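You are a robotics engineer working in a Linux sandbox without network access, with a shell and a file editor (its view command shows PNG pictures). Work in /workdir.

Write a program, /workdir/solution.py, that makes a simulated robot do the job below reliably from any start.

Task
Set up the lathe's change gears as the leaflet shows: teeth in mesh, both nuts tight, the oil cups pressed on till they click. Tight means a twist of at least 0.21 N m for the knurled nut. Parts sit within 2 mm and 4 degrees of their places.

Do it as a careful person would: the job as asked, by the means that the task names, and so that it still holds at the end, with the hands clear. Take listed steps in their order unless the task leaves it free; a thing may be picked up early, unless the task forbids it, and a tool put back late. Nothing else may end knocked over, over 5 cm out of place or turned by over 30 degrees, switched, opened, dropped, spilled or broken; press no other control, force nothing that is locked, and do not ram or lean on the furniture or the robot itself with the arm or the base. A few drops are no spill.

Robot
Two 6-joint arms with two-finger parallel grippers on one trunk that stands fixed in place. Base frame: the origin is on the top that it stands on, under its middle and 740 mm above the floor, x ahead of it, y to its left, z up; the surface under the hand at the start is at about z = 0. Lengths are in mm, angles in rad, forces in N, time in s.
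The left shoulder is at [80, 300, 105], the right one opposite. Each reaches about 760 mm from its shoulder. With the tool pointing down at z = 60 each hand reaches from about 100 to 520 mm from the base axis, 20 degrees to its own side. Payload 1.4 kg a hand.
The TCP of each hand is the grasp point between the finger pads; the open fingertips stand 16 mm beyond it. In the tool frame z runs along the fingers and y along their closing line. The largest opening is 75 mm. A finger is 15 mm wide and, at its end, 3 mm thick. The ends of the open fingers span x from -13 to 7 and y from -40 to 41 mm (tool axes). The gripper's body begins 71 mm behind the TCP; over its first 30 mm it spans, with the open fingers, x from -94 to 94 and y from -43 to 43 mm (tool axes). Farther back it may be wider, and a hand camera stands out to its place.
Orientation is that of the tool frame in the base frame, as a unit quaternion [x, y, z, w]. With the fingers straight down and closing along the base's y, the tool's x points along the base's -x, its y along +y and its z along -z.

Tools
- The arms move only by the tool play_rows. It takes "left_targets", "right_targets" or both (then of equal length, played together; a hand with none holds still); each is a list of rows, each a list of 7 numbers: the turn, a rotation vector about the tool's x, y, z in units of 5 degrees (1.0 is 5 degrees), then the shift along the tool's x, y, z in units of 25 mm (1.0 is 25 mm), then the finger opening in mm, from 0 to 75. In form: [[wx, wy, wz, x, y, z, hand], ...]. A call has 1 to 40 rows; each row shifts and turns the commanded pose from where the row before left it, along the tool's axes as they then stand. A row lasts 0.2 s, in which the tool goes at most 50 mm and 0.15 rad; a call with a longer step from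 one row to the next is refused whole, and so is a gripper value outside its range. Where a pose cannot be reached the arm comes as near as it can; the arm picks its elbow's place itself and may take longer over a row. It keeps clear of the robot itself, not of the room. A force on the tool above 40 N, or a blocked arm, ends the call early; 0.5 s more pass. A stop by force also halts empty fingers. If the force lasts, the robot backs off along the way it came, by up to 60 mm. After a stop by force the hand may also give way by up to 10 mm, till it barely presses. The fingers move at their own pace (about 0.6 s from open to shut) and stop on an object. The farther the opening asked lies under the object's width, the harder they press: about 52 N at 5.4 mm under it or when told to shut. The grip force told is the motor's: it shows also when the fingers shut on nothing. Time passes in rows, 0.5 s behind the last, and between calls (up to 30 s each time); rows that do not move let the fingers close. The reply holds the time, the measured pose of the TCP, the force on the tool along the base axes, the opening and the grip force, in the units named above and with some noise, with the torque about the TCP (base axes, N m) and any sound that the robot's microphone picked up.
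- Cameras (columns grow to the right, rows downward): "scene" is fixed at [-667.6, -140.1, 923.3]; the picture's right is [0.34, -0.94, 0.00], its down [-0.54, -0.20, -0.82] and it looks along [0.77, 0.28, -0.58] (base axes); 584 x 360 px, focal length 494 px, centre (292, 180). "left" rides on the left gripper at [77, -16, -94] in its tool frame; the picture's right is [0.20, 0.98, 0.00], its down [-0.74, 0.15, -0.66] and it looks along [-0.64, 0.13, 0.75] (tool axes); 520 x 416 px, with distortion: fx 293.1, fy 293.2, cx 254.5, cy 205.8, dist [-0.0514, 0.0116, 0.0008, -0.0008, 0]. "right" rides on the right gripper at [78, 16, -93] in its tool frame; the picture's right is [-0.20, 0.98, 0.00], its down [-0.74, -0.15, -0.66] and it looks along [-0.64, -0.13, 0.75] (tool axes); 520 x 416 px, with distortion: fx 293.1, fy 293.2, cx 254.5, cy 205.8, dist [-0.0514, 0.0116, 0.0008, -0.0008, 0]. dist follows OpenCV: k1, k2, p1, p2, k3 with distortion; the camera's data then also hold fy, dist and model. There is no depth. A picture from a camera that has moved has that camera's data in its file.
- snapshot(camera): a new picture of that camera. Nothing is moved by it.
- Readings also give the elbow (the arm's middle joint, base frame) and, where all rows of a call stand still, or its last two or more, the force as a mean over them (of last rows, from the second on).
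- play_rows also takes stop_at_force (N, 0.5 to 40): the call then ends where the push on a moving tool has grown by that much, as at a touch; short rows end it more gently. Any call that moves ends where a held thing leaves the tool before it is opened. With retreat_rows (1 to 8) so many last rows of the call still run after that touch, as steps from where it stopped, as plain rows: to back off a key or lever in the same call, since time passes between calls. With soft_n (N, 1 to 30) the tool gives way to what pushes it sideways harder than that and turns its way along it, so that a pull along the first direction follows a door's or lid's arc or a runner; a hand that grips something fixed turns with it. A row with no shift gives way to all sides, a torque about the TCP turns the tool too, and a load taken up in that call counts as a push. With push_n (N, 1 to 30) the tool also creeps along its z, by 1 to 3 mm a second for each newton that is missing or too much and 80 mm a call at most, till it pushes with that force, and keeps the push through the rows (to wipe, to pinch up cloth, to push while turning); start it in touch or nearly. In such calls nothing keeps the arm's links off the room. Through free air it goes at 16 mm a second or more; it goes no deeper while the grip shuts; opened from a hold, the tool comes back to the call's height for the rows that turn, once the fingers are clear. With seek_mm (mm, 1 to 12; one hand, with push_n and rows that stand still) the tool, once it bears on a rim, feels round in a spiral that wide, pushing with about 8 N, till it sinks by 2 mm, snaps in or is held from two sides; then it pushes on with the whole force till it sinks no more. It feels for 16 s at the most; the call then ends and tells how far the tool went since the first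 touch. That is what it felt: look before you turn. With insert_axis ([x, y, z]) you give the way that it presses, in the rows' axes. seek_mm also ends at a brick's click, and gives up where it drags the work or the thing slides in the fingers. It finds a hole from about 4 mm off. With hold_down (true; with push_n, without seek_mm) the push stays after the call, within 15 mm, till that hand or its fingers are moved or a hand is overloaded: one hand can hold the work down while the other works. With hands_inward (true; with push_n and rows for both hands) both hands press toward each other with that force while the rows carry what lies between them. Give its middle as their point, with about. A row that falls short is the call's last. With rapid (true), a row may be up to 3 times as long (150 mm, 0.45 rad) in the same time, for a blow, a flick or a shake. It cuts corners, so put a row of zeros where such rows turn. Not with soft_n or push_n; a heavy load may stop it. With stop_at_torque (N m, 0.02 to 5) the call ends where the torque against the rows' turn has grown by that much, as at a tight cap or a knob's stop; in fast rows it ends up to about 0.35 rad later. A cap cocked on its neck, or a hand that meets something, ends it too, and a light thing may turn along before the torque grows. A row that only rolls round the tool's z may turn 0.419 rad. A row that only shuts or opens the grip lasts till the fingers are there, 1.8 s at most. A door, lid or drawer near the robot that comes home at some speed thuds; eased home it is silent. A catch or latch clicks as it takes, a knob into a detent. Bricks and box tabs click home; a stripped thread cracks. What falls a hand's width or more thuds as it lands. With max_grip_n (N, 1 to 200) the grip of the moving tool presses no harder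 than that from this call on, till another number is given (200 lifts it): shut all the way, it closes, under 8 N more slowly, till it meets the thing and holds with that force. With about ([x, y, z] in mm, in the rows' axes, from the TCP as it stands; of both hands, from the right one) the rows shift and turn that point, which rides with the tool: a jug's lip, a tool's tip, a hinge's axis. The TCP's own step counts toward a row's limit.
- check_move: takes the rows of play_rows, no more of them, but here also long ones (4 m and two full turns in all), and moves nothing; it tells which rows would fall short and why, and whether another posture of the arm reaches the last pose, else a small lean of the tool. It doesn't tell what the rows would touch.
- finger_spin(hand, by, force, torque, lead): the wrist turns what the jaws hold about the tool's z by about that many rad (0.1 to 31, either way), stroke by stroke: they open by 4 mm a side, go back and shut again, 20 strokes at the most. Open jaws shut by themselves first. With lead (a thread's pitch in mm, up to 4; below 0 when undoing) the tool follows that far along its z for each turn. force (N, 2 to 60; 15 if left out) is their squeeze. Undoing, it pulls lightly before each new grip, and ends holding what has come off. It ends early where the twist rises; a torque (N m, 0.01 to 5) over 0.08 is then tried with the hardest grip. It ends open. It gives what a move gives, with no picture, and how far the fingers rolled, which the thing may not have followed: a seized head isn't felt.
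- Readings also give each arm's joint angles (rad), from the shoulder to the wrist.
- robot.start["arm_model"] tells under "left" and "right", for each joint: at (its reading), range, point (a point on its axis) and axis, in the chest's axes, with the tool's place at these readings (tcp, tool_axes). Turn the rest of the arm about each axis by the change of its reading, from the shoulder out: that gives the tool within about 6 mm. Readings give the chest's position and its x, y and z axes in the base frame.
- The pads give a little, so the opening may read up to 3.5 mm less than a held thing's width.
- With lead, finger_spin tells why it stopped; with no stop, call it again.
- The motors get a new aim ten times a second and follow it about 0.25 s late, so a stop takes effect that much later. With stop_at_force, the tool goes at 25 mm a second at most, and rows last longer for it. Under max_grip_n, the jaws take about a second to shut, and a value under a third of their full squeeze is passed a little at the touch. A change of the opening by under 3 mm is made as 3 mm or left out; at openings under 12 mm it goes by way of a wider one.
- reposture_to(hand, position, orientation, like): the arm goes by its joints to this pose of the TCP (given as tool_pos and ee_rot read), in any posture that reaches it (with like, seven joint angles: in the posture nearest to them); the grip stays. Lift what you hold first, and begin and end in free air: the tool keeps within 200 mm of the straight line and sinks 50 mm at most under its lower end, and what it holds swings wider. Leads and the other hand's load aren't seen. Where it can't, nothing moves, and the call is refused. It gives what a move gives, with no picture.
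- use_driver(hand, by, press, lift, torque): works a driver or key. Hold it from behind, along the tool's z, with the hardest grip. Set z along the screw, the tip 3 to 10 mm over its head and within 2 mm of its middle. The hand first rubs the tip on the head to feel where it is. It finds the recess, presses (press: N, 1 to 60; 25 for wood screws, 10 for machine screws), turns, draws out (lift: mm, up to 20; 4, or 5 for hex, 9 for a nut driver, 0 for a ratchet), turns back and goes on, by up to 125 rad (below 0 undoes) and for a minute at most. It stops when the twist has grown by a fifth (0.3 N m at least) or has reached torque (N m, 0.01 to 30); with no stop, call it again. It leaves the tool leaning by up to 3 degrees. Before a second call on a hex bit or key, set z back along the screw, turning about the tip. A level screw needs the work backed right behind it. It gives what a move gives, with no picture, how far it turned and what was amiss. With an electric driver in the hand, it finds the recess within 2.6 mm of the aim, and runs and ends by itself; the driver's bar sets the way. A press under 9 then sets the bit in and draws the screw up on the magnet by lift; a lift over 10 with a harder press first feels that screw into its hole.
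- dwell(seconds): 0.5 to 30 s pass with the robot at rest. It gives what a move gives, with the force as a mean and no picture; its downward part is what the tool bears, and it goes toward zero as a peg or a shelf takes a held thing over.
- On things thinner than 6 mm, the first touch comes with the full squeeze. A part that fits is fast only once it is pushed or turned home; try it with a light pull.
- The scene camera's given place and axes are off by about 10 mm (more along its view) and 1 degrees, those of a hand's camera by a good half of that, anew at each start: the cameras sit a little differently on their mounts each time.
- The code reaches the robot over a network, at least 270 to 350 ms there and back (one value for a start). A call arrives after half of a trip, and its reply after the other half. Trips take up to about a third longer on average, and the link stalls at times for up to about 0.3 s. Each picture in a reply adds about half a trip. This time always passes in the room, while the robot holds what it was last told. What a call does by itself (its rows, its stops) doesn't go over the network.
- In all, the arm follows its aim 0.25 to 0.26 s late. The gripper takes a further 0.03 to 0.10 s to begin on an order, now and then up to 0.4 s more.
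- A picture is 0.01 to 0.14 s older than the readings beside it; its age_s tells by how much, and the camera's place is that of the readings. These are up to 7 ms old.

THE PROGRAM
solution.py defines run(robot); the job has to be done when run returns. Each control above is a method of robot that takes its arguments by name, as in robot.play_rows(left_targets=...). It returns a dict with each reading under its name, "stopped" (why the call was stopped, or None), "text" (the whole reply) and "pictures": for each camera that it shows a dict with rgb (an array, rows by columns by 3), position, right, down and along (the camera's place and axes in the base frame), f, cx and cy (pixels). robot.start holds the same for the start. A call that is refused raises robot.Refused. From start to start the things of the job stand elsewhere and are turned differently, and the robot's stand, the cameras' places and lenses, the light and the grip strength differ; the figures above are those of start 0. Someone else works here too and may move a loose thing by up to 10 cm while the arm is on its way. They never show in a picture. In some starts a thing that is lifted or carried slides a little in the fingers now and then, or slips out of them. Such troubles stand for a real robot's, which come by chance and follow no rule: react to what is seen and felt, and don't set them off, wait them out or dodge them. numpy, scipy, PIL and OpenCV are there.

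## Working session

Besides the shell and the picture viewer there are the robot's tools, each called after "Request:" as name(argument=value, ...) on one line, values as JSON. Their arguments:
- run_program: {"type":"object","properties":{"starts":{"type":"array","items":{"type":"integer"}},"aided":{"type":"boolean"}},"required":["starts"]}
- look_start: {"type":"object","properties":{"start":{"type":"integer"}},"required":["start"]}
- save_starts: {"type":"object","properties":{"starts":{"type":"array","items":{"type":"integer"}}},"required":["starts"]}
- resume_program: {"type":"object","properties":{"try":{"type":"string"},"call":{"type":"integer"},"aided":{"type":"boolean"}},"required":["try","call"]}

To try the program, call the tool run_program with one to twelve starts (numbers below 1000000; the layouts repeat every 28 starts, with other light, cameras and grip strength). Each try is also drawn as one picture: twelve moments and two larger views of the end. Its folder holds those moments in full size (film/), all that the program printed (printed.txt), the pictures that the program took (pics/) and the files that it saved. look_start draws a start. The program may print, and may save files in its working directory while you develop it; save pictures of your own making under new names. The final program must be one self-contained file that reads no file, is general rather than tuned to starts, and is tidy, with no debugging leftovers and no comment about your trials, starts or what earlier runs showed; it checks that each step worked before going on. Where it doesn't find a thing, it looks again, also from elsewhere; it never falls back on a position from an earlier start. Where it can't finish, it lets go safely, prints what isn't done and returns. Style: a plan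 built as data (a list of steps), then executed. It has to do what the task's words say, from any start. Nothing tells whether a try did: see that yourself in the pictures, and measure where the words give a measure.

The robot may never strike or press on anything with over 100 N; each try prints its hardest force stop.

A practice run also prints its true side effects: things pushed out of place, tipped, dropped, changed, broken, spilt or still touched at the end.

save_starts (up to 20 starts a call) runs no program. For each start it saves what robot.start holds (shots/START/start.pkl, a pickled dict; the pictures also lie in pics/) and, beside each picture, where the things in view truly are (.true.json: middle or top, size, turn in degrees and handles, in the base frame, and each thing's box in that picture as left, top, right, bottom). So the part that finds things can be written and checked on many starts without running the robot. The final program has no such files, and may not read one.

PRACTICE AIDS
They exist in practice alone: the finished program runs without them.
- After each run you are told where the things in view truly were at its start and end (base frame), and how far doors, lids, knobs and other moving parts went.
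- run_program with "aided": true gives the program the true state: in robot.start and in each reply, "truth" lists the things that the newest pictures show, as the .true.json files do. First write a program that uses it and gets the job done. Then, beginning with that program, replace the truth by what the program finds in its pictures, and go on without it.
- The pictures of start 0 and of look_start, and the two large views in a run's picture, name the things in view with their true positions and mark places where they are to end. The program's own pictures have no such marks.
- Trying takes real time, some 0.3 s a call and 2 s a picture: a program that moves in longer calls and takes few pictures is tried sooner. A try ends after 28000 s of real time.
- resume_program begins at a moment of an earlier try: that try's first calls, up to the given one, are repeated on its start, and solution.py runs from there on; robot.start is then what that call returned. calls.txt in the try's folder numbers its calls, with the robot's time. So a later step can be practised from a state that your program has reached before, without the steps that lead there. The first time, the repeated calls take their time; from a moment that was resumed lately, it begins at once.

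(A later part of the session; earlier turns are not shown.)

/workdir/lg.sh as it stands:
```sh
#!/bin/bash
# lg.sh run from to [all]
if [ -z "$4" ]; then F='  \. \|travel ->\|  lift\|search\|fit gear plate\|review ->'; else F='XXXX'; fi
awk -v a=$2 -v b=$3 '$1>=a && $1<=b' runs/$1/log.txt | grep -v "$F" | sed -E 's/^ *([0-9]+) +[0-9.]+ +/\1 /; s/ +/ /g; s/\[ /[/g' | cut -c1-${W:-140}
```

```bash
cd /workdir && W=150 ./lg.sh 053_start62 110 124 a; echo; W=150 ./lg.sh 053_start75 112 124 a
```

```text
110 . 2 l [337.2 126.3 53. ] h0.00 t-0.46 gap 17.1 F[-1.7 1.2 13.9] tz -0.03 
110 descend -> [14.4 7.9] h 18.0 xy [-0. 0.9] lean 0.1 yaw 1.04 push 7.863274385434254
110 let_go 
111 . 1 {'then_open': 31.6} l [337.4 125.8 52.8] h-0.00 t-0.46 gap 32.1 F[-0.7 1. -1.4] tz -0.03 
111 lift 
112 . 5 l [337.7 125.9 106.9] h-0.00 t-0.47 gap 32.1 F[1.3 -0.2 -1.9] tz -0.03 
112 lift 
113 . 5 l [337.5 126.7 141.6] h-0.00 t-0.47 gap 32.1 F[0.8 1.2 -1.8] tz -0.01 
113 inspect 
114 look 29
114 fit gear plate q 0.60 n 319 [381.8 162.8 0.8] lean 0.0
114 heights_on_stud -> 0.74@17.2 0.70@17.0 0.60@18.7 0.45@22.5
114 inspect -> (np.float64(17.2), 0) seat 18.5 err [-1.1 -0.7 -0.2]
114 ===== steel gear A real 235 cpu 25
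114 fetch 
114 approach 
114 search 
115 . 15 {'then_open': None} l [489.2 318.7 61. ] h-0.00 t-0.21 gap 54.1 F[-0.1 0.3 2.1] tz 0.03 
115 travel -> True
116 look 30
116 fit gear plate q 0.62 n 16 [381.2 161.9 0.3] lean 0.1
116 fit steel gear q 0.77 n 111 [493.9 311.3 0.5] lean 0.2
116 fit oil cup q 0.71 n 51 [450.2 414.9 -0.2] lean 0.0
116 fit oil cup q 0.69 n 51 [428.9 371.4 0. ] lean 0.1
116 review -> oil (450,415)1.5 fibe(710,294)1.5 bras(527,484)1.5 oil (429,371)1.5 stee(496,312)1.5
116 fit steel gear q 0.75 n 111 [493.7 311.3 0.7] lean 0.2
116 measure_part -> True [493.5 311.3 0. ] err [-1.5 -1.7 -0.1]
116 approach -> left tilt 0.22 spare 24 
116 take_hold 
117 . 6 l [493.8 313.5 32.7] h0.01 t-0.22 gap 54.1 F[-0.4 0.4 1.9] tz -0.01 
118 . 2 l [491.9 311.4 30.1] h0.01 t-0.22 gap 54.1 F[6.6 1.2 0.2] tz 0.00 
118 settle -> [-0. 0.2 -1.5]
119 . 0 {'then_open': 0, 'max_grip_n': 200} l [491.8 311.1 29.9] h0.01 t-0.22 gap 48.1 F[5.7 0.8 -0.8] tz 0.03 
119 take_hold FAILS the fingers missed the steel gear
119 fetch FAILS the fingers missed the steel gear
119 PRINT Trouble with the steel gear: the fingers missed the steel gear.
119 let_go 
120 . 1 {'then_open': 62.1} l [491.5 311.6 29.1] h0.01 t-0.22 gap 62.1 F[3.3 -0.4 0.5] tz -0.02 
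120 lift 
121 . 5 l [492. 311.5 65.6] h0.01 t-0.22 gap 62.1 F[0.8 0.3 -2.3] tz -0.01 
121 fetch 
121 approach 
121 search 
122 . 5 {'then_open': 54} l [487.1 309.1 62.9] h0.30 t-0.21 gap 54.1 F[7.4 1. 1.6] tz -0.04 
122 travel -> True
123 look 31
123 fit gear plate q 1.00 n 17 [381.9 162.3 0.3] lean 0.0
123 fit steel gear q 0.76 n 111 [494.8 311.5 0.9] lean 0.3
123 fit oil cup q 0.71 n 51 [429.7 372.2 -0. ] lean 0.1
123 review -> oil (451,416)1.5 oil (430,372)1.5 bras(529,487)1.5 stee(496,313)1.5
123 fit steel gear q 0.77 n 111 [494.5 311.4 1.3] lean 0.2
123 measure_part -> True [494.2 311.4 0. ] err [-0.8 -1.6 -0.1]
123 approach -> left tilt 0.22 spare 24 
123 take_hold 
124 . 6 l [491.6 310.3 31.3] h0.30 t-0.22 gap 54.1 F[1.2 -0.6 1.3] tz -0.01 
124 settle -> [-1. -0.6 -0.4]

112 look 31
112 fit gear plate q 0.00 n 0 [387. 162.9 -0. ] lean 0.1
112 fit steel gear q 0.74 n 110 [683.5 362.3 0.9] lean 0.2
112 fit oil cup q 0.65 n 51 [615.8 394.3 0.9] lean 0.0
112 review -> oil (616,394)1.5 stee(683,362)1.5
112 fit steel gear q 0.75 n 108 [683.3 362.2 1. ] lean 0.2
112 measure_part -> True [682.9 362.2 0. ] err [-2.1 -0.8 -0.1]
112 approach -> left tilt 0.7 spare 24 
112 take_hold 
113 . 5 l [677.5 362.7 34.7] h-0.01 t-0.70 gap 53.9 F[10.2 2. 0.9] tz 0.06 
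114 . 2 l [676.9 362.4 30.1] h-0.01 t-0.70 gap 53.9 F[10.9 0.9 0.5] tz 0.09 
115 . 2 l [677.1 362.4 29.6] h-0.00 t-0.70 gap 53.9 F[-3.6 -0.2 -1.6] tz 0.04 
116 . 2 l [678.9 362.2 36. ] h-0.01 t-0.71 gap 53.9 F[4.8 0.9 -1. ] tz 0.03 
117 . 2 l [676.8 362.8 29.9] h-0.00 t-0.70 gap 53.9 F[3. 0.6 0.6] tz -0.05 
118 . 2 l [679.4 362.1 34.9] h-0.01 t-0.71 gap 53.9 F[-6.5 -0.9 -2.5] tz 0.01 
118 settle -> [1.8 0.5 2.6]
119 . 3 l [674.4 362.7 26.4] h-0.01 t-0.68 gap 53.9 F[6.7 0.7 0.1] tz 0.01 
120 . 0 {'then_open': 0, 'max_grip_n': 200} l [674.2 362.2 26.4] h-0.00 t-0.68 gap 46.2 F[9.4 1.5 1.1] tz -0.03 
120 take_hold FAILS the fingers missed the steel gear
120 fetch FAILS the fingers missed the steel gear
120 PRINT Trouble with the steel gear: the fingers missed the steel gear.
120 let_go 
121 . 1 {'then_open': 60.2} l [674.7 363.3 27. ] h-0.01 t-0.69 gap 60.2 F[-4.4 -0.6 -0.2] tz -0.02 
121 lift 
122 . 5 l [678.2 364.6 65.2] h-0.01 t-0.70 gap 60.2 F[0.1 -0.3 0.2] tz 0.03 
122 fetch 
122 approach 
122 search 
123 . 5 {'then_open': 54} l [661.8 365.1 52.2] h-0.31 t-0.68 gap 54.2 F[11.2 0.8 0.8] tz 0.08 
123 travel -> True
124 look 32
124 fit gear plate q 0.00 n 0 [387. 162.9 -0. ] lean 0.1
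124 fit steel gear q 0.62 n 110 [684. 366.1 0.5] lean 0.1
124 fit steel gear q 0.65 n 110 [682.9 366.1 0.8] lean 2.9
124 fit steel gear q 0.64 n 112 [682.9 366.5 0.4] lean 3.8
124 fit oil cup q 0.59 n 51 [615.3 397.9 0.5] lean 0.0
124 review -> stee(684,366)1.5 oil (615,398)1.5
124 fit steel gear q 0.62 n 110 [684.2 366.1 0.4] lean 0.0
124 measure_part -> True [684.1 366.1 0. ] err [-1.9 3.1 -0.1]
124 approach -> left tilt 0.7 spare 24 
124 take_hold 
```

```bash
cd /workdir && cat src/10_fetch.py
```

```text
# ---------------------------------------------------------------- picking up and setting down

TURNS = (0, 0.3, -0.3, 0.6, -0.6, 0.9, -0.9, 1.2, -1.2, 1.5, -1.5, 1.8, -1.8)
TILTS = (0.22, 0.35, 0.1, 0.47, -0.05, -0.2, 0.6, -0.35, 0.7, 0.8, -0.5, 0.87, 0.94, 1.0)


class Hemmed(Failure):
    """There is no clear way to a part."""


def tilt_in(in_hand):
    """The tilt of the hand at which the part in it is upright."""
    return np.arctan2(-in_hand[0, 2], -in_hand[2, 2])


def by_ends(in_hand):
    return abs(in_hand[1, 2]) > 0.7


def trouble_with(in_hand):
    """The cost of a grip that does not suit: least if it can stand the part up, most if it must lay it down twice."""
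    tilt = tilt_in(in_hand)
    return 7 if by_ends(in_hand) else 4 if -0.92 < tilt < 1.02 else 7 if -2.49 < tilt < 0 else 10 if 0 < tilt < 2.6 else 13


@dataclass
class Grasp:
    """One way to take hold of a part: the heading and tilt of the fingers, and how far they open beyond it."""
    arm: Arm
    kind: Kind
    heading: float
    tilt: float
    spare: float = 24.0
    flush: bool = False         # the fingertips go down to what the part lies on
    endwise: bool = False       # they take a lying part by its two ends

    @property
    def width(self):
        return self.kind.height - 1 if self.endwise else self.kind.grip[0]

    @property
    def opening(self):
        return self.width + self.spare

    @property
    def low(self):
        """The height of the fingertips over the part's underside; fingers that lean far keep farther off a gear's teeth."""
        return 1.5 if self.flush else self.kind.grip[1] + 4 * max(abs(self.tilt) - 0.45, 0) * bool(self.kind.teeth)

    def tool(self, frame, above=0.0):
        """The hand's pose round a part that is at this frame."""
        heading, anchor, level = self.heading, frame[:3, 3], underside(self.kind, frame)
        if self.kind.slab:
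            heading += wrap(yaw_of(frame) - heading, np.pi)
        elif lies(frame):
            heading += wrap(pointing(frame) + self.endwise * np.pi / 2 - heading, np.pi)
            anchor = apply(frame, UP * self.kind.height * (0.5 if self.endwise else 0.72))
        elif leans(frame):
            anchor, level = apply(frame, UP * (self.low + 4)), frame[2, 3]
        axes = hand_axes(heading, self.tilt)
        height = level + self.low + 16 * np.cos(self.tilt) + 7 * abs(np.sin(self.tilt))
        return pose((anchor - axes @ [4.5 * self.tilt, 0, 12]) * [1, 1, 0] + UP * (height + above), axes)

    def over(self, frame):
        return self.tool(frame, self.kind.height - self.low + 5 + 5 * leans(frame))

    def hover(self, frame):
        return self.over(frame) @ pose((0, 0, -20))

    def end_on(self, frame):
        """Whether the hover would show a lying part too flatly to measure it."""
        return lies(frame) and self.tilt > 0.4

    def lookouts(self, frame):
        steeper = views(self.arm, apply(frame, self.kind.middle), 70, turns=(0, 0.4, -0.4), tilts=(0.22, 0.35, 0.5, 0.65))
        return steeper if self.end_on(frame) else [self.hover(frame)]

    def clearance(self, router, frame):
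        """The least room that the hand has on its way down and while it shuts."""
        stations = []
        for tool, margin in ((self.tool, 0.05), (self.over, 0.02), (self.hover, 0.05)):
            stations.append(self.arm.within_reach(tool(frame), margin))
            if stations[-1] is None:
                return -np.inf
        low, over, high = stations
        return min(router.clearance(q, gap) for q, gap in
                   ((low, self.opening), (low, self.width), ((low + over) / 2, self.opening), (high, self.opening)))


def lies_low(bench, kind, frame):
    """Whether the fingertips must go right down to what a part lies on."""
    raised = leans(frame) or frame[2, 3] > (RACK_FLOOR if bench.on_rack(frame[:3, 3]) else PLATE.slab[1]) + 3
    return lies(frame) or kind is WASHER and not raised


def headings_for(bench, arm, kind, frame):
    """The headings from which a part may be taken, each with whether that is by its ends."""
    if lies(frame):
        return [(pointing(frame) + quarter * np.pi / 2, quarter % 2 == 1) for quarter in range(4)]
    if kind.slab or leans(frame):
        along = yaw_of(frame) if kind.slab else pointing(frame)
    elif lies_low(bench, kind, frame) and bench.on_rack(frame[:3, 3]):
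        along = yaw_of(bench.rack)
    else:
        return [(arm.bearing(frame[:3, 3]) + turned, False) for turned in TURNS]
    return [(along + half + aside, False) for half in (0, np.pi) for aside in ((0,) if kind.slab else (0, 0.15, -0.15))]


def grasps(bench, arm, thing, suits, least):
    """An arm's ways to take a part with at least some room, each with its cost: roomy ones first, and those that suit."""
    kind, frame, ranked = thing.kind, thing.frame, []
    router, bearing = Router(bench, arm, but=thing, alone=True), arm.bearing(frame[:3, 3])
    flush, headings = lies_low(bench, kind, frame), headings_for(bench, arm, kind, frame)
    for tilt in TILTS:
        costs, suited = [], None
        for (heading, endwise), spare in itertools.product(headings, (24, 14, 8)[:2 + (least < 0)]):
            grasp = Grasp(arm, kind, heading, tilt, spare, flush, endwise)
            room = grasp.clearance(router, frame)
            if room > least:
                in_hand = inverse(grasp.tool(frame)) @ frame
                suited = arm is bench.main and suits(in_hand) if suited is None else suited
                failures = sum(old.arm is arm and old.tilt == tilt and abs(wrap(old.heading - heading)) < 0.2 for old in thing.tried)
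                costs.append((3 * abs(tilt - TILTS[0]) + 0.5 * abs(wrap(heading - bearing)) + (24 - spare) / 12 + 2 * failures
                              + 0.6 * max(8 - room, 0) + (0 if suited else trouble_with(in_hand)), grasp))
        ranked += sorted(costs, key=lambda pair: pair[0])[:4]
        if ranked and min(cost for cost, _ in ranked) < 0.5:
            break
    return sorted(ranked, key=lambda pair: pair[0])


def choices(bench, things, suits, least):
    """The things, each with a grasp: the main arm's good ones, then those that take more trouble."""
    costly = []
    for thing in things:
        ranked = grasps(bench, bench.main, thing, suits, least)
        good = [(thing, grasp) for cost, grasp in ranked[:6] if cost < 6]
        yield from good
        costly += [(cost, thing, grasp) for cost, grasp in ranked[len(good):]]
    for thing in things:
        costly += [(cost + 1, thing, grasp) for cost, grasp in grasps(bench, bench.helper, thing, suits, least)]
    yield from (choice[1:] for choice in sorted(costly, key=lambda choice: choice[0])[:30])


def as_expected(frame, expected):
    """Whether a part is near enough to where and how it was thought to be for the same grasp."""
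    shift, agreement = (frame - expected)[:3, 3], frame[:3, 2] @ expected[:3, 2]
    return np.linalg.norm(shift) < 12 and abs(shift[2]) < 4 and agreement > (0.9 if lies(frame) else 0.985)


def approach(bench, find, suits, least):
    """Takes a hand to just above one of the things that find gives, and measures it; returns it and the grasp."""
    for _ in range(8):
        for thing, grasp in choices(bench, find(), suits, least):
            arm, expected = grasp.arm, thing.frame
            take_turn(bench, arm)
            if Router(bench, arm).travel(grasp.lookouts(expected), 0, grasp.opening):
                break
        else:
            raise Hemmed("there is no clear way to the part")
        picture, seen = look_round(bench, arm)
        if thing not in seen or not bench.measure_part(arm, picture, thing):
            thing.trust = min(thing.trust, bench.TRUSTED)
            bench.lose(thing.kind, expected[:3, 3])
        elif as_expected(thing.frame, expected):
            thing.tried.append(grasp)
            if grasp.clearance(Router(bench, arm, but=thing), thing.frame) > least and (
                    not grasp.end_on(expected) or Router(bench, arm).travel([grasp.hover(thing.frame)], margin=0)):
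                return thing, grasp
    raise Failure("the part could not be seen well from close by")


def lift(arm, height):
    """Raises the hand by a height, or as far as it reaches."""
    for share in (1, 0.6, 0.3):
        top = shifted(arm.tool, UP * height * share)
        if arm.within_reach(top) is not None:
            return arm.go(arm.line(top), pace=15)


def take_hold(arm, thing, grasp):
    """Goes down round a part and shuts the fingers on it."""
    tool, arm.width = grasp.tool(thing.frame), grasp.width
    over = grasp.over(thing.frame)
    arm.go(arm.line(over) + arm.line(shifted(tool, UP * 2), over), pace=8)
    arm.settle(tool, 1.2, 2.0)
    if grasp.flush or arm.tool[2, 3] - tool[2, 3] > 2.5:
        arm.go([arm.reach(shifted(tool, -UP * 2 * grasp.flush))], pace=3, push=1.5, free=False)
    if arm.tool[2, 3] - tool[2, 3] > 3.5:
        raise Failure(f"the fingers did not get down round the {thing.kind.name}")
    arm.play([], then_open=0, max_grip_n=200)
    if not arm.holds:
        raise Failure(f"the fingers missed the {thing.kind.name}")
    arm.held = thing
    if grasp.flush or thing.kind.slab:
        sunk = grasp.low if grasp.flush else tool[2, 3] - arm.tool[2, 3]
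        arm.in_hand = inverse(shifted(tool, -UP * sunk)) @ thing.frame
    else:
        arm.in_hand = inverse(arm.tool) @ thing.frame
        arm.in_hand[1, 3] -= apply(arm.in_hand, UP * (grasp.low + 5))[1]


def pick_up(bench, find, suits, least=1.0):
    """Lifts one of the things that find gives off the table; returns the arm that has it."""
    thing, grasp = approach(bench, find, suits, least)
    take_hold(grasp.arm, thing, grasp)
    bench.loose.remove(thing)
    lift(grasp.arm, 25)
    check_hold(grasp.arm)
    return grasp.arm


def let_go(arm, kind, spare=14):
    """Opens the fingers and draws them up off whatever lies between them."""
    arm.held = None
    arm.release(arm.opening or max(arm.width, arm.gap) + spare)
    lift(arm, kind.height - kind.grip[1] + 25)


def check_hold(arm):
    if not arm.holds:
        raise Failure(f"the {arm.held.kind.name} slipped out of the fingers")


def putting(arm, place, heading, tilt):
    """The hand's pose at which the held part touches the table at a place."""
    kind, tool = arm.held.kind, pose(rotation=hand_axes(heading, tilt))
    frame = tool @ arm.in_hand
    return shifted(tool, place - apply(frame, kind.middle) * [1, 1, 0] - UP * underside(kind, frame))


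def settled(kind, frame):
    """How a part comes to rest on the table that is let go at this frame."""
    middle = apply(frame, kind.middle)
    if lies(frame):
        return laid(kind, middle, pointing(frame))
    standing = upright(*middle[:2], 0, yaw_of(frame))
    return standing if stands(frame) else end_for_end(kind, standing)


def resting_tilts(kind, in_hand):
    """For each way in which a held part may rest, upright first: the tilts of the hand at which it is let go."""
    if by_ends(in_hand):
        yield TILTS[:4]
        return
    for quarters in (0, 1, -1, 2) if kind in ROLLING else (0,):
        tilt = wrap(tilt_in(in_hand) + quarters * np.pi / 2)
        leans = (0, 0.12, 0.24, 0.35)[:4 if kind in ROLLING else 2] if abs(tilt) > 0.5 else (0,)
        yield [tilt - np.sign(tilt) * lean for lean in leans if -0.8 < tilt - np.sign(tilt) * lean < 1.05]


def free_places(bench, kind, margin, farthest):
    """Bare places between the robot and the leaflet, those that lie best for the main arm first."""
    middle, main = bench.plate.frame[:3, 3] * [1, 1, 0], bench.main
    room = Room([block for shape in bench.shapes() for block in blocks_of(*shape)])
    radius = max(kind.radius, kind.height / 2)
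    costs = [(abs(main.distance(place) - 320) + 0.3 * np.linalg.norm(place - middle) + 150 * (not bare), place)
             for place, bare in bench.table_spots()
             if place[0] > 20 + 0.15 * abs(place[1]) and apply(inverse(bench.rack), place)[1] < 30
             and np.linalg.norm(place - middle) < 400 and 200 < main.distance(place) < farthest
             and room.clearance(np.r_[place + UP * 10, radius][None]) > margin]
    return [place for _, place in sorted(costs, key=lambda pair: pair[0])]


def puttings(bench, arm):
    """Places, headings and tilts for setting the held part down: first those from which it is best taken again."""
    kind, main = arm.held.kind, bench.main
    router, afterwards = Router(bench, arm), Router(bench, main, alone=True)

    def askew(putting_as):
        frame = putting(arm, *putting_as) @ arm.in_hand
        return abs(wrap(pointing(frame) + np.pi - main.bearing(putting_as[0]))) if lies(frame) else 0

    def handy(frame):
        if stands(frame):
            return Grasp(main, kind, main.bearing(frame[:3, 3]), TILTS[0]).clearance(afterwards, frame) > 6
        heading = pointing(frame) + np.pi if lies(frame) else main.bearing(frame[:3, 3])
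        return Grasp(main, kind, heading, 0.8, flush=lies(frame)).clearance(afterwards, frame) > 4
    for tilts, strict in itertools.product(resting_tilts(kind, arm.in_hand), (True, False)):
        for tilt, place in itertools.product(tilts, free_places(bench, kind, *((35, 490) if strict else (8, 620)))):
            for way in sorted(((place, arm.bearing(place) + turned, tilt) for turned in TURNS), key=askew):
                tool = putting(arm, *way)
                low = arm.within_reach(tool, 0.05)
                if (low is not None and router.clearance(low, arm.width + 14, loaded=False) > 2
                        and (not strict or handy(settled(kind, tool @ arm.in_hand)))):
                    yield way


def set_down(bench, arm):
    """Puts the held part on a free place of the table, upright if the grip allows it."""
    thing, router = arm.held, Router(bench, arm)
    for way in itertools.islice(puttings(bench, arm), 200):
        if router.travel([shifted(putting(arm, *way), UP * 20)], margin=0):
            break
    else:
        raise Failure(f"there is no place to set the {thing.kind.name} down")
    check_hold(arm)
    bench.measure_held(arm, look_round(bench, arm)[0])
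    arm.settle(shifted(putting(arm, *way), UP * 7), 2.0, 4.0)
    arm.go(arm.line(shifted(putting(arm, *way), -UP * 3)), pace=3, push=1.5, free=False)
    thing.put(settled(thing.kind, arm.tool @ arm.in_hand))
    thing.tried.clear()
    bench.loose.append(thing)
    let_go(arm, thing.kind)


def make_room(bench, kind):
    """Moves aside a loose part that lies close to one of this kind; tells whether there was one to move."""
    pairs = [(overlap(thing, other), other) for thing in bench.candidates(kind) for other in bench.loose
             if other.kind is not kind and other.trust > bench.TRUSTED and not bench.on_rack(other.frame[:3, 3])]
    for nearness, other in sorted(pairs, key=lambda pair: -pair[0]):
        with contextlib.suppress(Hemmed):
            if nearness > -25:
                set_down(bench, pick_up(bench, lambda: [other] if other.trust > bench.TRUSTED else [], lambda _: False))
                return True
    return False


def fetch(bench, kind, suits):
    """Takes a part into the main hand, in a grip that suits; by way of the table if no such grip reaches it."""
    find = functools.partial(search, bench, kind)
    for _ in range(7):
        try:
            arm = pick_up(bench, find, suits)
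        except Hemmed:
            if make_room(bench, kind) or look_everywhere(bench, kind, besides=bench.candidates(kind)):
                continue
            arm = pick_up(bench, find, suits, least=-2.5)
        if arm is bench.main and suits(arm.in_hand):
            return
        set_down(bench, arm)
    raise Failure(f"the {kind.name} could not be taken in a suitable grip")
```

```bash
cd /workdir && sed -n 1,110p src/02_kit.py
```

```text
# ---------------------------------------------------------------- the things

@dataclass(frozen=True)
class Kind:
    """The shape of one sort of thing, standing on z = 0 (mm)."""
    name: str
    colour: str
    rounds: tuple = ()      # upright cylinders: x, radius, bottom, top, bore radius
    slab: tuple = ()        # bottom, top, then for each end: x, half width, corner radius
    teeth: int = 0          # cut into the first of the rounds
    grip: tuple = ()        # width between the pads, lowest height for the fingertips
    mass: float = 0.02      # kg

    @property
    def height(self):
        return max([top for _, _, _, top, _ in self.rounds] + list(self.slab[1:2]))

    @property
    def radius(self):
        return float(np.hypot(*self.slab[3][:2])) if self.slab else self.rounds[0][1]

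    @property
    def girth(self):
        """The radius of the largest circle inside its outline."""
        return self.slab[3][1] if self.slab else self.radius

    @property
    def middle(self):
        return UP * (self.slab[1] if self.slab else self.height / 2)


MODULE = 2.5
STUDS = {"A": -70.6, "B": -7.6, "C": 55.4}      # along the plate
TIPS = {"A": 105.7, "B": 91.5, "C": 105.7}


def gear(name, colour, teeth, mass):
    rounds = (0, (teeth + 2) * MODULE / 2 - 0.2, 1, 12.5, 0), (0, 14.9, 12.5, 23.7, 9)
    return Kind(name, colour, rounds, teeth=teeth, grip=(30, 14.5), mass=mass)


def stud(name, neck):
    x, top = STUDS[name], TIPS[name]
    return (x, 15.5, 16.5, 18.7, 0), (x, 5.9, 18.7, 71, 0), (x, 4.9, 71, neck, 0), (x, 3.45, neck, top, 0)


PLATE = Kind("gear plate", "teal", stud("A", 89.6) + stud("B", 81.4) + stud("C", 89.6),
             slab=(1.7, 16.5, (-112.6, 50.5, 20.3), (112.2, 56.8, 30.5)))
BUSHING = Kind("bushing", "bronze", ((0, 13.8, 1, 3.4, 6.1), (0, 8.8, 3.4, 50.8, 6.1)), grip=(17.6, 26), mass=0.06)
STEEL = gear("steel gear", "steel", 18, 0.18)
IRON = gear("iron gear", "black", 32, 0.5)
BRASS = gear("brass gear", "brass", 16, 0.16)
FIBER = gear("fiber gear", "fiber", 34, 0.11)
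SPACER = Kind("spacer", "blue", ((0, 13.8, 1, 23.7, 9),), grip=(27.5, 14))
BAR = Kind("tie bar", "red", tuple((x, 5, 8, 8, 5) for x in (-63, 0, 63)),
           slab=(0.8, 8, (-80, 12, 0.1), (80, 12, 0.1)), grip=(24, 1), mass=0.2)
WASHER = Kind("washer", "steel", ((0, 12.9, 1, 3.9, 5.2),), grip=(25.6, -2))
NUT = Kind("knurled nut", "grey", ((0, 15.7, 1, 14.1, 5.1),), grip=(31.2, 3), mass=0.06)
CUP = Kind("oil cup", "brass", ((0, 6.8, 1, 17.7, 0),), grip=(14, 7))
ROLLING = BUSHING, SPACER, CUP      # these may come to lie on their side
LEAFLET = Kind("leaflet", "white", slab=(-40, 0, (-213, 150, 0.1), (213, 150, 0.1)))
LEAFLET_LEAN = pose((0, 75, 130), turn([np.radians(60), 0, 0]))     # the sheet, from the middle of its foot
MAST = Kind("the robot's mast", "", ((0, 53, 0, 46, 0), (0, 46, 46, 65, 0), (0, 38, 65, 100, 0), (0, 27, 100, 800, 0)))
RACK_FLOOR, RACK_TOP = 6.0, 15.0
RACK = Kind("rack", "", slab=(0, RACK_FLOOR, (-160, 23, 0.1), (160, 23, 0.1)))
RIB = Kind("rib of the rack", "", slab=(0, RACK_TOP, (-6, 23, 0.1), (6, 23, 0.1)))


def ring(x, radius, z, angles):
    """Points of a level circle, with its direction at each."""
    cos, sin = np.cos(angles), np.sin(angles)
    return np.c_[x + radius * cos, radius * sin, z + 0 * cos], np.c_[-sin, cos, 0 * cos]


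def stroke(start, end, count):
    """Points of a straight edge, with its direction at each."""
    start, end = np.asarray(start, float), np.asarray(end, float)
    along = (np.arange(count)[:, None] + 0.5) / count
    return start + (end - start) * along, np.tile(unit(end - start), (count, 1))


def slab_corners(slab, z):
    corners, (back, front) = [], slab[2:]
    for quarter, ((x, width, radius), side) in enumerate(((front, 1), (back, 1), (back, -1), (front, -1))):
        angles = (quarter + np.linspace(0.05, 0.95, 7 if radius > 1 else 1)) * np.pi / 2
        corners.append(ring(x - np.sign(x) * radius, radius, z, angles)[0] + [0, side * (width - radius), 0])
    return np.vstack(corners)


def tooth_edges(kind):
    """The flanks and tips of the teeth round the upper face; a tooth points along x."""
    _, tip, _, face, _ = kind.rounds[0]
    middles = np.arange(kind.teeth) * 2 * np.pi / kind.teeth
    edges = [ring(0, tip, face, middles)]
    for side in (1, -1):
        points, across = ring(0, tip - MODULE, face, middles + side * 0.47 * np.pi / kind.teeth)
        edges.append((points, unit(points * [1, 1, 0]) * 0.94 - side * across * 0.34))
    return edges


def outline(kind, eye, teeth):
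    """Points and directions of the edges that may show from an eye given in the thing's own frame."""
    edges = tooth_edges(kind) if teeth and kind.teeth else []
    for x, radius, bottom, top, bore in kind.rounds[bool(kind.teeth):]:
        facing = np.arctan2(eye[1], eye[0] - x)
        angles = facing + np.linspace(0, 2 * np.pi, 24 if radius > 6 or bore else 10, endpoint=False)
        end = top if eye[2] > (top + bottom) / 2 else bottom
        edges.append(ring(x, radius, end, angles))
```

```bash
cd /workdir && W=130 ./lg.sh 053_start75 172 215 | grep -v "^[0-9]* fit \|lift\|look" | head -70
```

```text
172 settle -> [-0.7 -1. 0.8]
173 take_hold -> in_hand [10.2 0. 31.6] tilt 0.355 side -0.002
174 line_up 
176 measure_held -> 0.5 in_hand [10.1 0.2 32. ] tilt 0.357 side -0.000 err [0.4 0.2 -1. ]
179 settle -> [-0.4 1.4 1.2]
180 descend -> [82.5] {'push': 0, 'pace': 8} h 81.2 xy [0.6 -0.3] lean 0.3 yaw 2.99 push 0
183 settle -> [-0.2 0.8 -1. ]
183 line_up -> None h 73.0 xy [-0.5 -0.9] lean 0.2 yaw 2.99 push 0.0
183 lower 
184 descend -> [66. 0. 2.5] h 65.7 xy [0.7 0.5] lean 0.1 yaw 2.99 push 0.0
185 descend -> [49.7 0. 5. ] h 61.4 xy [-0.8 1.8] lean 0.9 yaw 2.99 push 0.0
186 descend -> [46.9 4.7 5. ] h 58.3 xy [-0.5 3. ] lean 1.2 yaw 2.99 push 4.684065883010746
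187 descend -> [45.3 9.2 5. ] h 54.3 xy [-1.7 1.7] lean 1.1 yaw 2.99 push 9.221363643497563
188 descend -> [42.6 12.8 5. ] h 52.8 xy [-0.3 2.3] lean 1.1 yaw 2.99 push 12.814407575879457
189 descend -> [42.4 16.9 5. ] h 52.7 xy [-1.7 1.5] lean 1.2 yaw 2.99 push 16.879805397870747
190 descend -> [43.7 21. 5. ] h 50.7 xy [-0.6 1.5] lean 0.8 yaw 2.99 push 20.989219676970503
191 descend -> [42.6 23.8 5. ] h 49.0 xy [-1.1 0.5] lean 0.5 yaw 2.99 push 23.798903426802703
192 descend -> [41.7 26. 5. ] h 47.7 xy [-0. -0.4] lean 0.4 yaw 2.99 push 26.0
193 descend -> [40.4 26. 5. ] h 47.8 xy [-0.5 -1. ] lean 0.2 yaw 2.99 push 26.0
194 descend -> [40.4 26. 5. ] h 48.2 xy [-0.1 -0. ] lean 0.4 yaw 2.99 push 26.0
195 descend -> [40.9 26. 5. ] h 47.6 xy [-0.6 -0.7] lean 0.3 yaw 2.99 push 26.0
196 descend -> [40.2 26. 5. ] h 47.2 xy [0.3 -0.4] lean 0.3 yaw 2.99 push 26.0
197 descend -> [39.9 26. 5. ] h 47.3 xy [-0.7 -0.8] lean 0.3 yaw 2.99 push 26.0
198 descend -> [39.9 26. 5. ] h 47.6 xy [0.3 -0.2] lean 0.3 yaw 2.99 push 26.0
199 descend -> [40.3 26. 5. ] h 47.4 xy [-1.1 -0.9] lean 0.4 yaw 2.99 push 26.0
200 descend -> [40.1 26. 5. ] h 47.3 xy [0.3 -0.3] lean 0.4 yaw 2.99 push 26.0
201 descend -> [39.9 26. 5. ] h 47.5 xy [-0.7 -0.7] lean 0.4 yaw 2.99 push 26.0
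202 descend -> [40.2 26. 5. ] h 47.4 xy [-0.2 -0.5] lean 0.4 yaw 2.99 push 26.0
202 lower FAILS the iron gear sticks 26 mm above its seat
202 PRINT Trouble with the iron gear: the iron gear sticks 26 mm above its seat.
202 let_go 
205 inspect 
206 heights_on_stud -> 0.53@57.2 0.49@57.5 0.49@57.2 0.47@57.6
206 leaning_on_stud -> 0.61 [0. 0. 54.7] lean 0
208 heights_on_stud -> 0.44@50.1 0.43@51.9 0.41@56.4 0.41@50.0
208 leaning_on_stud -> 0.48 [0. 0. 57.7] lean 0
210 heights_on_stud -> 0.47@57.3 0.46@57.0 0.44@56.7 0.43@57.7
210 leaning_on_stud -> 0.82 [0. 0. 54.6] lean 0
210 inspect -> (np.float64(54.6), 0) seat 21.7 err [-1.7 1.2 -35.5] T5
210 take_again 
211 take_hold 
212 settle -> [0.6 -0.2 -0. ]
213 take_hold -> in_hand [5.1 0. 30.6] tilt 0.222 side -0.001
213 take_again -> None h 54.6 xy [1.3 0.6] lean 0.0 yaw -0.00 push 0.0
213 lower 
214 descend -> [38.6 0. 5. ] h 54.3 xy [-0.1 0.4] lean 0.9 yaw 0.00 push 0.0
215 descend -> [40.3 6.2 5. ] h 54.3 xy [0.7 0.8] lean 0.8 yaw 0.00 push 6.248343597203899
```

```bash
cd /workdir && W=130 ./lg.sh 053_start75 215 240 | grep -v "^[0-9]* fit \|lift\|look" | head -34; python exp/tr.py 2>&1 | head -5; cat exp/tr.py
```

```text
215 descend -> [40.3 6.2 5. ] h 54.3 xy [0.7 0.8] lean 0.8 yaw 0.00 push 6.248343597203899
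216 descend -> [42.3 11.8 5. ] h 54.3 xy [-0.8 0. ] lean 0.7 yaw 0.00 push 11.839875886332155
217 descend -> [43.8 16.7 5. ] h 54.6 xy [0.5 0.5] lean 0.6 yaw 0.00 push 16.650221429489804
218 descend -> [45.6 20.9 5. ] h 54.5 xy [-0.5 -0.5] lean 0.5 yaw 0.00 push 20.943876071574344
219 descend -> [46.7 24.5 5. ] h 53.2 xy [0.9 -1.1] lean 0.3 yaw 0.00 push 24.517259833357272
220 descend -> [45.9 26. 5. ] h 51.2 xy [0.4 -2.3] lean 0.2 yaw 0.00 push 26.0
221 descend -> [43.9 26. 5. ] h 50.2 xy [1.2 -2.2] lean 0.3 yaw 0.00 push 26.0
222 descend -> [42.9 26. 5. ] h 49.9 xy [0.8 -2.5] lean 0.3 yaw 0.00 push 26.0
223 descend -> [42.6 26. 5. ] h 22.9 xy [0.5 -2.2] lean 2.1 yaw 0.00 push 26.0
223 lower -> None h 22.9 xy [0.5 -2.2] lean 2.1 yaw 0.00 push 26.0
224 descend -> [18.9 28. ] h 21.9 xy [0.5 -1.8] lean 0.5 yaw 0.00 push 28.0
224 let_go 
227 inspect 
228 heights_on_stud -> 0.88@20.7 0.85@20.8 0.85@20.8 0.85@20.6
228 inspect -> (np.float64(20.7), 0) seat 21.7 err [-0.7 0.2 -1.5]
228 ===== spacer C real 445 cpu 40
228 fetch 
228 approach 
230 measure_part -> True [177.8 83.9 0. ] err [-0.2 -1.1 -0.1]
230 approach -> left tilt 0.22 spare 24 
230 take_hold 
232 settle -> [-0.2 -0.5 -0. ]
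233 take_hold -> in_hand [5.5 0.1 30.6] tilt 0.221 side -0.003
234 line_up 
236 measure_held -> 0.9 in_hand [4.8 0.2 30.1] tilt 0.222 side -0.005 err [-1. 0.7 -0.2]
237 settle -> [-0.1 0.2 -1.2]
238 descend -> [96.7] {'push': 0, 'pace': 8} h 94.5 xy [0.5 -1.2] lean 0.3 yaw 2.90 push 0
239 settle -> [-0.3 0.6 1.6]
239 line_up -> None h 75.6 xy [-0.2 -0.7] lean 0.2 yaw 2.90 push 0.0
239 lower 
240 descend -> [68.6 0. 2.5] h 69.2 xy [-0.1 -0.4] lean 0.1 yaw 2.90 push 0.0
Traceback (most recent call last):
  File "/workdir/exp/tr.py", line 2, in <module>
    run,name,a,b=sys.argv[1],sys.argv[2],int(sys.argv[3]),int(sys.argv[4]);st=int(sys.argv[5]) if len(sys.argv)>5 else 1
                 ~~~~~~~~^^^
IndexError: list index out of range
import pickle,sys
run,name,a,b=sys.argv[1],sys.argv[2],int(sys.argv[3]),int(sys.argv[4]);st=int(sys.argv[5]) if len(sys.argv)>5 else 1
C=pickle.load(open(f'/workdir/runs/{run}/calls.pkl','rb'))
for n in range(a,b+1,st):
    T=[{k:v for k,v in t.items() if k not in('name','size','box')} for t in C[n-1][2].get('truth') or [] if name in t['name']]
    print(n,C[n-1][0][:4],T)
```

```bash
cd /workdir && python exp/tr.py 053_start75 iron 183 204 | cut -c1-150; python exp/tr.py 053_start75 iron 213 224 | cut -c1-150; python exp/tr.py 053_start75 bushing 204 205 | cut -c1-400
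```

```text
183 play [{'centre': [392.0, 169.0, 88.0], 'yaw': -117.0, 'tilt': 0, 'foot_top_z': [73.0, 102.0]}]
184 play [{'centre': [393.0, 168.0, 81.0], 'yaw': -117.0, 'tilt': 0, 'foot_top_z': [67.0, 95.0]}]
185 play [{'centre': [394.0, 168.0, 77.0], 'yaw': -116.0, 'tilt': 1, 'foot_top_z': [63.0, 92.0]}]
186 play [{'centre': [394.0, 167.0, 74.0], 'yaw': -114.0, 'tilt': 6, 'foot_top_z': [55.0, 93.0]}]
187 play [{'centre': [394.0, 167.0, 70.0], 'yaw': -114.0, 'tilt': 6, 'foot_top_z': [52.0, 89.0]}]
188 play [{'centre': [394.0, 167.0, 69.0], 'yaw': -114.0, 'tilt': 6, 'foot_top_z': [50.0, 88.0]}]
189 play [{'centre': [394.0, 167.0, 69.0], 'yaw': -114.0, 'tilt': 6, 'foot_top_z': [50.0, 88.0]}]
190 play [{'centre': [394.0, 167.0, 69.0], 'yaw': -114.0, 'tilt': 6, 'foot_top_z': [50.0, 88.0]}]
191 play [{'centre': [394.0, 167.0, 69.0], 'yaw': -114.0, 'tilt': 5, 'foot_top_z': [50.0, 87.0]}]
192 play [{'centre': [394.0, 167.0, 69.0], 'yaw': -113.0, 'tilt': 5, 'foot_top_z': [50.0, 87.0]}]
193 play [{'centre': [394.0, 167.0, 69.0], 'yaw': -113.0, 'tilt': 5, 'foot_top_z': [50.0, 87.0]}]
194 play [{'centre': [394.0, 167.0, 69.0], 'yaw': -113.0, 'tilt': 5, 'foot_top_z': [50.0, 87.0]}]
195 play [{'centre': [394.0, 167.0, 69.0], 'yaw': -113.0, 'tilt': 5, 'foot_top_z': [51.0, 87.0]}]
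196 play [{'centre': [394.0, 167.0, 69.0], 'yaw': -113.0, 'tilt': 5, 'foot_top_z': [51.0, 87.0]}]
197 play [{'centre': [394.0, 167.0, 69.0], 'yaw': -113.0, 'tilt': 5, 'foot_top_z': [51.0, 87.0]}]
198 play [{'centre': [394.0, 167.0, 69.0], 'yaw': -113.0, 'tilt': 5, 'foot_top_z': [51.0, 87.0]}]
199 play [{'centre': [394.0, 167.0, 69.0], 'yaw': -113.0, 'tilt': 5, 'foot_top_z': [51.0, 87.0]}]
200 play [{'centre': [394.0, 167.0, 69.0], 'yaw': -113.0, 'tilt': 5, 'foot_top_z': [51.0, 87.0]}]
201 play [{'centre': [394.0, 167.0, 69.0], 'yaw': -113.0, 'tilt': 5, 'foot_top_z': [51.0, 87.0]}]
202 play [{'centre': [394.0, 167.0, 69.0], 'yaw': -113.0, 'tilt': 5, 'foot_top_z': [51.0, 87.0]}]
203 play [{'centre': [394.0, 167.0, 69.0], 'yaw': -113.0, 'tilt': 5, 'foot_top_z': [51.0, 87.0]}]
204 play [{'centre': [394.0, 167.0, 69.0], 'yaw': -113.0, 'tilt': 5, 'foot_top_z': [51.0, 87.0]}]
213 play [{'centre': [394.0, 167.0, 69.0], 'yaw': -113.0, 'tilt': 5, 'foot_top_z': [51.0, 87.0]}]
214 play [{'centre': [394.0, 167.0, 69.0], 'yaw': -113.0, 'tilt': 5, 'foot_top_z': [51.0, 87.0]}]
215 play [{'centre': [394.0, 167.0, 69.0], 'yaw': -113.0, 'tilt': 5, 'foot_top_z': [51.0, 87.0]}]
216 play [{'centre': [394.0, 167.0, 69.0], 'yaw': -113.0, 'tilt': 5, 'foot_top_z': [51.0, 87.0]}]
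217 play [{'centre': [394.0, 167.0, 69.0], 'yaw': -113.0, 'tilt': 5, 'foot_top_z': [51.0, 87.0]}]
218 play [{'centre': [394.0, 167.0, 69.0], 'yaw': -113.0, 'tilt': 5, 'foot_top_z': [51.0, 87.0]}]
219 play [{'centre': [394.0, 167.0, 69.0], 'yaw': -113.0, 'tilt': 5, 'foot_top_z': [51.0, 87.0]}]
220 play [{'centre': [394.0, 167.0, 69.0], 'yaw': -113.0, 'tilt': 5, 'foot_top_z': [51.0, 87.0]}]
221 play [{'centre': [394.0, 167.0, 69.0], 'yaw': -113.0, 'tilt': 5, 'foot_top_z': [51.0, 87.0]}]
222 play [{'centre': [394.0, 167.0, 69.0], 'yaw': -113.0, 'tilt': 5, 'foot_top_z': [51.0, 87.0]}]
223 play [{'centre': [394.0, 168.0, 36.0], 'yaw': -112.0, 'tilt': 2, 'foot_top_z': [20.0, 52.0]}]
224 play [{'centre': [393.0, 168.0, 35.0], 'yaw': -112.0, 'tilt': 0, 'foot_top_z': [21.0, 49.0]}]
204 play [{'centre': [347.0, 124.0, 44.0], 'yaw': -130.0, 'tilt': 0, 'foot_top_z': [18.0, 69.0]}, {'centre': [393.0, 167.0, 44.0], 'yaw': -24.0, 'tilt': 0, 'foot_top_z': [18.0, 69.0]}, {'centre': [439.0, 211.0, 44.0], 'yaw': -152.0, 'tilt': 0, 'foot_top_z': [18.0, 69.0]}]
205 play [{'centre': [347.0, 124.0, 44.0], 'yaw': -130.0, 'tilt': 0, 'foot_top_z': [18.0, 69.0]}, {'centre': [393.0, 167.0, 44.0], 'yaw': -24.0, 'tilt': 0, 'foot_top_z': [18.0, 69.0]}, {'centre': [439.0, 211.0, 44.0], 'yaw': -152.0, 'tilt': 0, 'foot_top_z': [18.0, 69.0]}]
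```

```bash
cd /workdir && W=150 ./lg.sh 053_start17 221 230 a | grep -v "fit \|look"; echo; W=150 ./lg.sh 053_start68 240 250 a | grep -v "fit \|look"
```

```text
221 . 15 {'then_open': None} l [66.1 78.2 60.8] h-0.64 t-0.69 gap 51.8 F[-0.8 0.4 2.2] tz 0.04 
221 travel -> True
222 review -> knur(95,101)1.5 spac(56,62)1.5
222 measure_part -> True [55.7 61.7 -0. ] err [-0.3 1.7 -0.2]
222 approach -> left tilt 0.7 spare 24 
222 take_hold 
223 . 6 l [63. 64.8 56.3] h-0.62 t-0.71 gap 51.8 F[1. 0.9 2.5] tz -0.06 
224 . 6 l [63. 64.6 56.3] h-0.62 t-0.71 gap 51.8 F[1.9 0.5 2.1] tz -0.08 
225 . 6 l [63. 64.6 56.2] h-0.62 t-0.71 gap 51.8 F[1.1 0.4 2.1] tz -0.04 
226 . 6 l [62.9 64.7 56.1] h-0.62 t-0.71 gap 51.8 F[1. 0.6 1.9] tz -0.02 
227 . 7 l [62.9 64.8 56. ] h-0.62 t-0.71 gap 51.8 F[1.4 0.4 2.2] tz -0.05 
228 . 7 l [62.9 64.9 55.8] h-0.62 t-0.71 gap 51.8 F[1.3 1.2 1.9] tz -0.07 
228 settle -> [4. -1.2 25.1]
229 . 10 l [62.8 64.8 56. ] h-0.62 t-0.71 gap 51.8 F[1.7 0.6 2. ] tz -0.07 
229 take_hold FAILS the fingers did not get down round the spacer
229 fetch FAILS the fingers did not get down round the spacer
229 PRINT Trouble with the spacer: the fingers did not get down round the spacer.
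229 let_go 
230 . 1 {'then_open': 51.5} l [68. 58. 82.4] h-0.63 t-0.74 gap 51.8 F[-1.2 0.2 -1.6] tz 0.11 
230 lift 

240 heights_on_stud -> 0.77@45.6 0.76@45.7 0.71@45.4 0.69@45.6
240 inspect -> (np.float64(45.6), 0) seat 45.4 err [0.3 -1.4 0.2]
240 ===== fiber gear C real 544 cpu 36
240 fetch 
240 approach 
240 search 
241 . 17 {'then_open': None} l [683.8 287.6 56.8] h-0.00 t-0.69 gap 53.5 F[10. 0. 0.7] tz 0.12 
241 travel -> True
242 review -> fibe(702,287)1.5
242 measure_part -> True [704.4 287.4 -0. ] err [0.4 1.4 -0.2]
242 approach -> left tilt 0.7 spare 24 
242 take_hold 
243 . 6 l [697.6 287.6 29.9] h0.00 t-0.69 gap 53.5 F[12.1 0.5 0.7] tz -0.01 
244 . 2 l [705. 287.7 38.4] h0.00 t-0.73 gap 53.5 F[-10.5 -0.2 0.1] tz 0.03 
245 . 3 l [701.9 287.8 34.7] h0.00 t-0.71 gap 53.5 F[3.2 -1. -1.2] tz 0.04 
246 . 2 l [701.5 287.6 35.1] h0.00 t-0.71 gap 53.5 F[10.7 0.1 -0.2] tz 0.03 
247 . 2 l [701.7 287.5 36.6] h0.00 t-0.71 gap 53.5 F[11.1 -0.5 0.6] tz 0.00 
248 . 2 l [703.8 287.6 43.5] h0.00 t-0.73 gap 53.5 F[-2.5 -0.2 -1.7] tz 0.00 
248 settle -> [4.7 0.1 11.3]
249 . 6 l [700.4 287.4 36.1] h0.00 t-0.71 gap 53.5 F[7.6 0.3 0.5] tz -0.03 
249 take_hold FAILS the fingers did not get down round the fiber gear
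249 fetch FAILS the fingers did not get down round the fiber gear
249 PRINT Trouble with the fiber gear: the fingers did not get down round the fiber gear.
249 let_go 
250 . 1 {'then_open': 54} l [706.2 287.9 52.2] h0.00 t-0.74 gap 53.5 F[-6.2 0.2 -0.2] tz -0.01 
250 lift 
250 fetch 
250 approach 
250 search 
```

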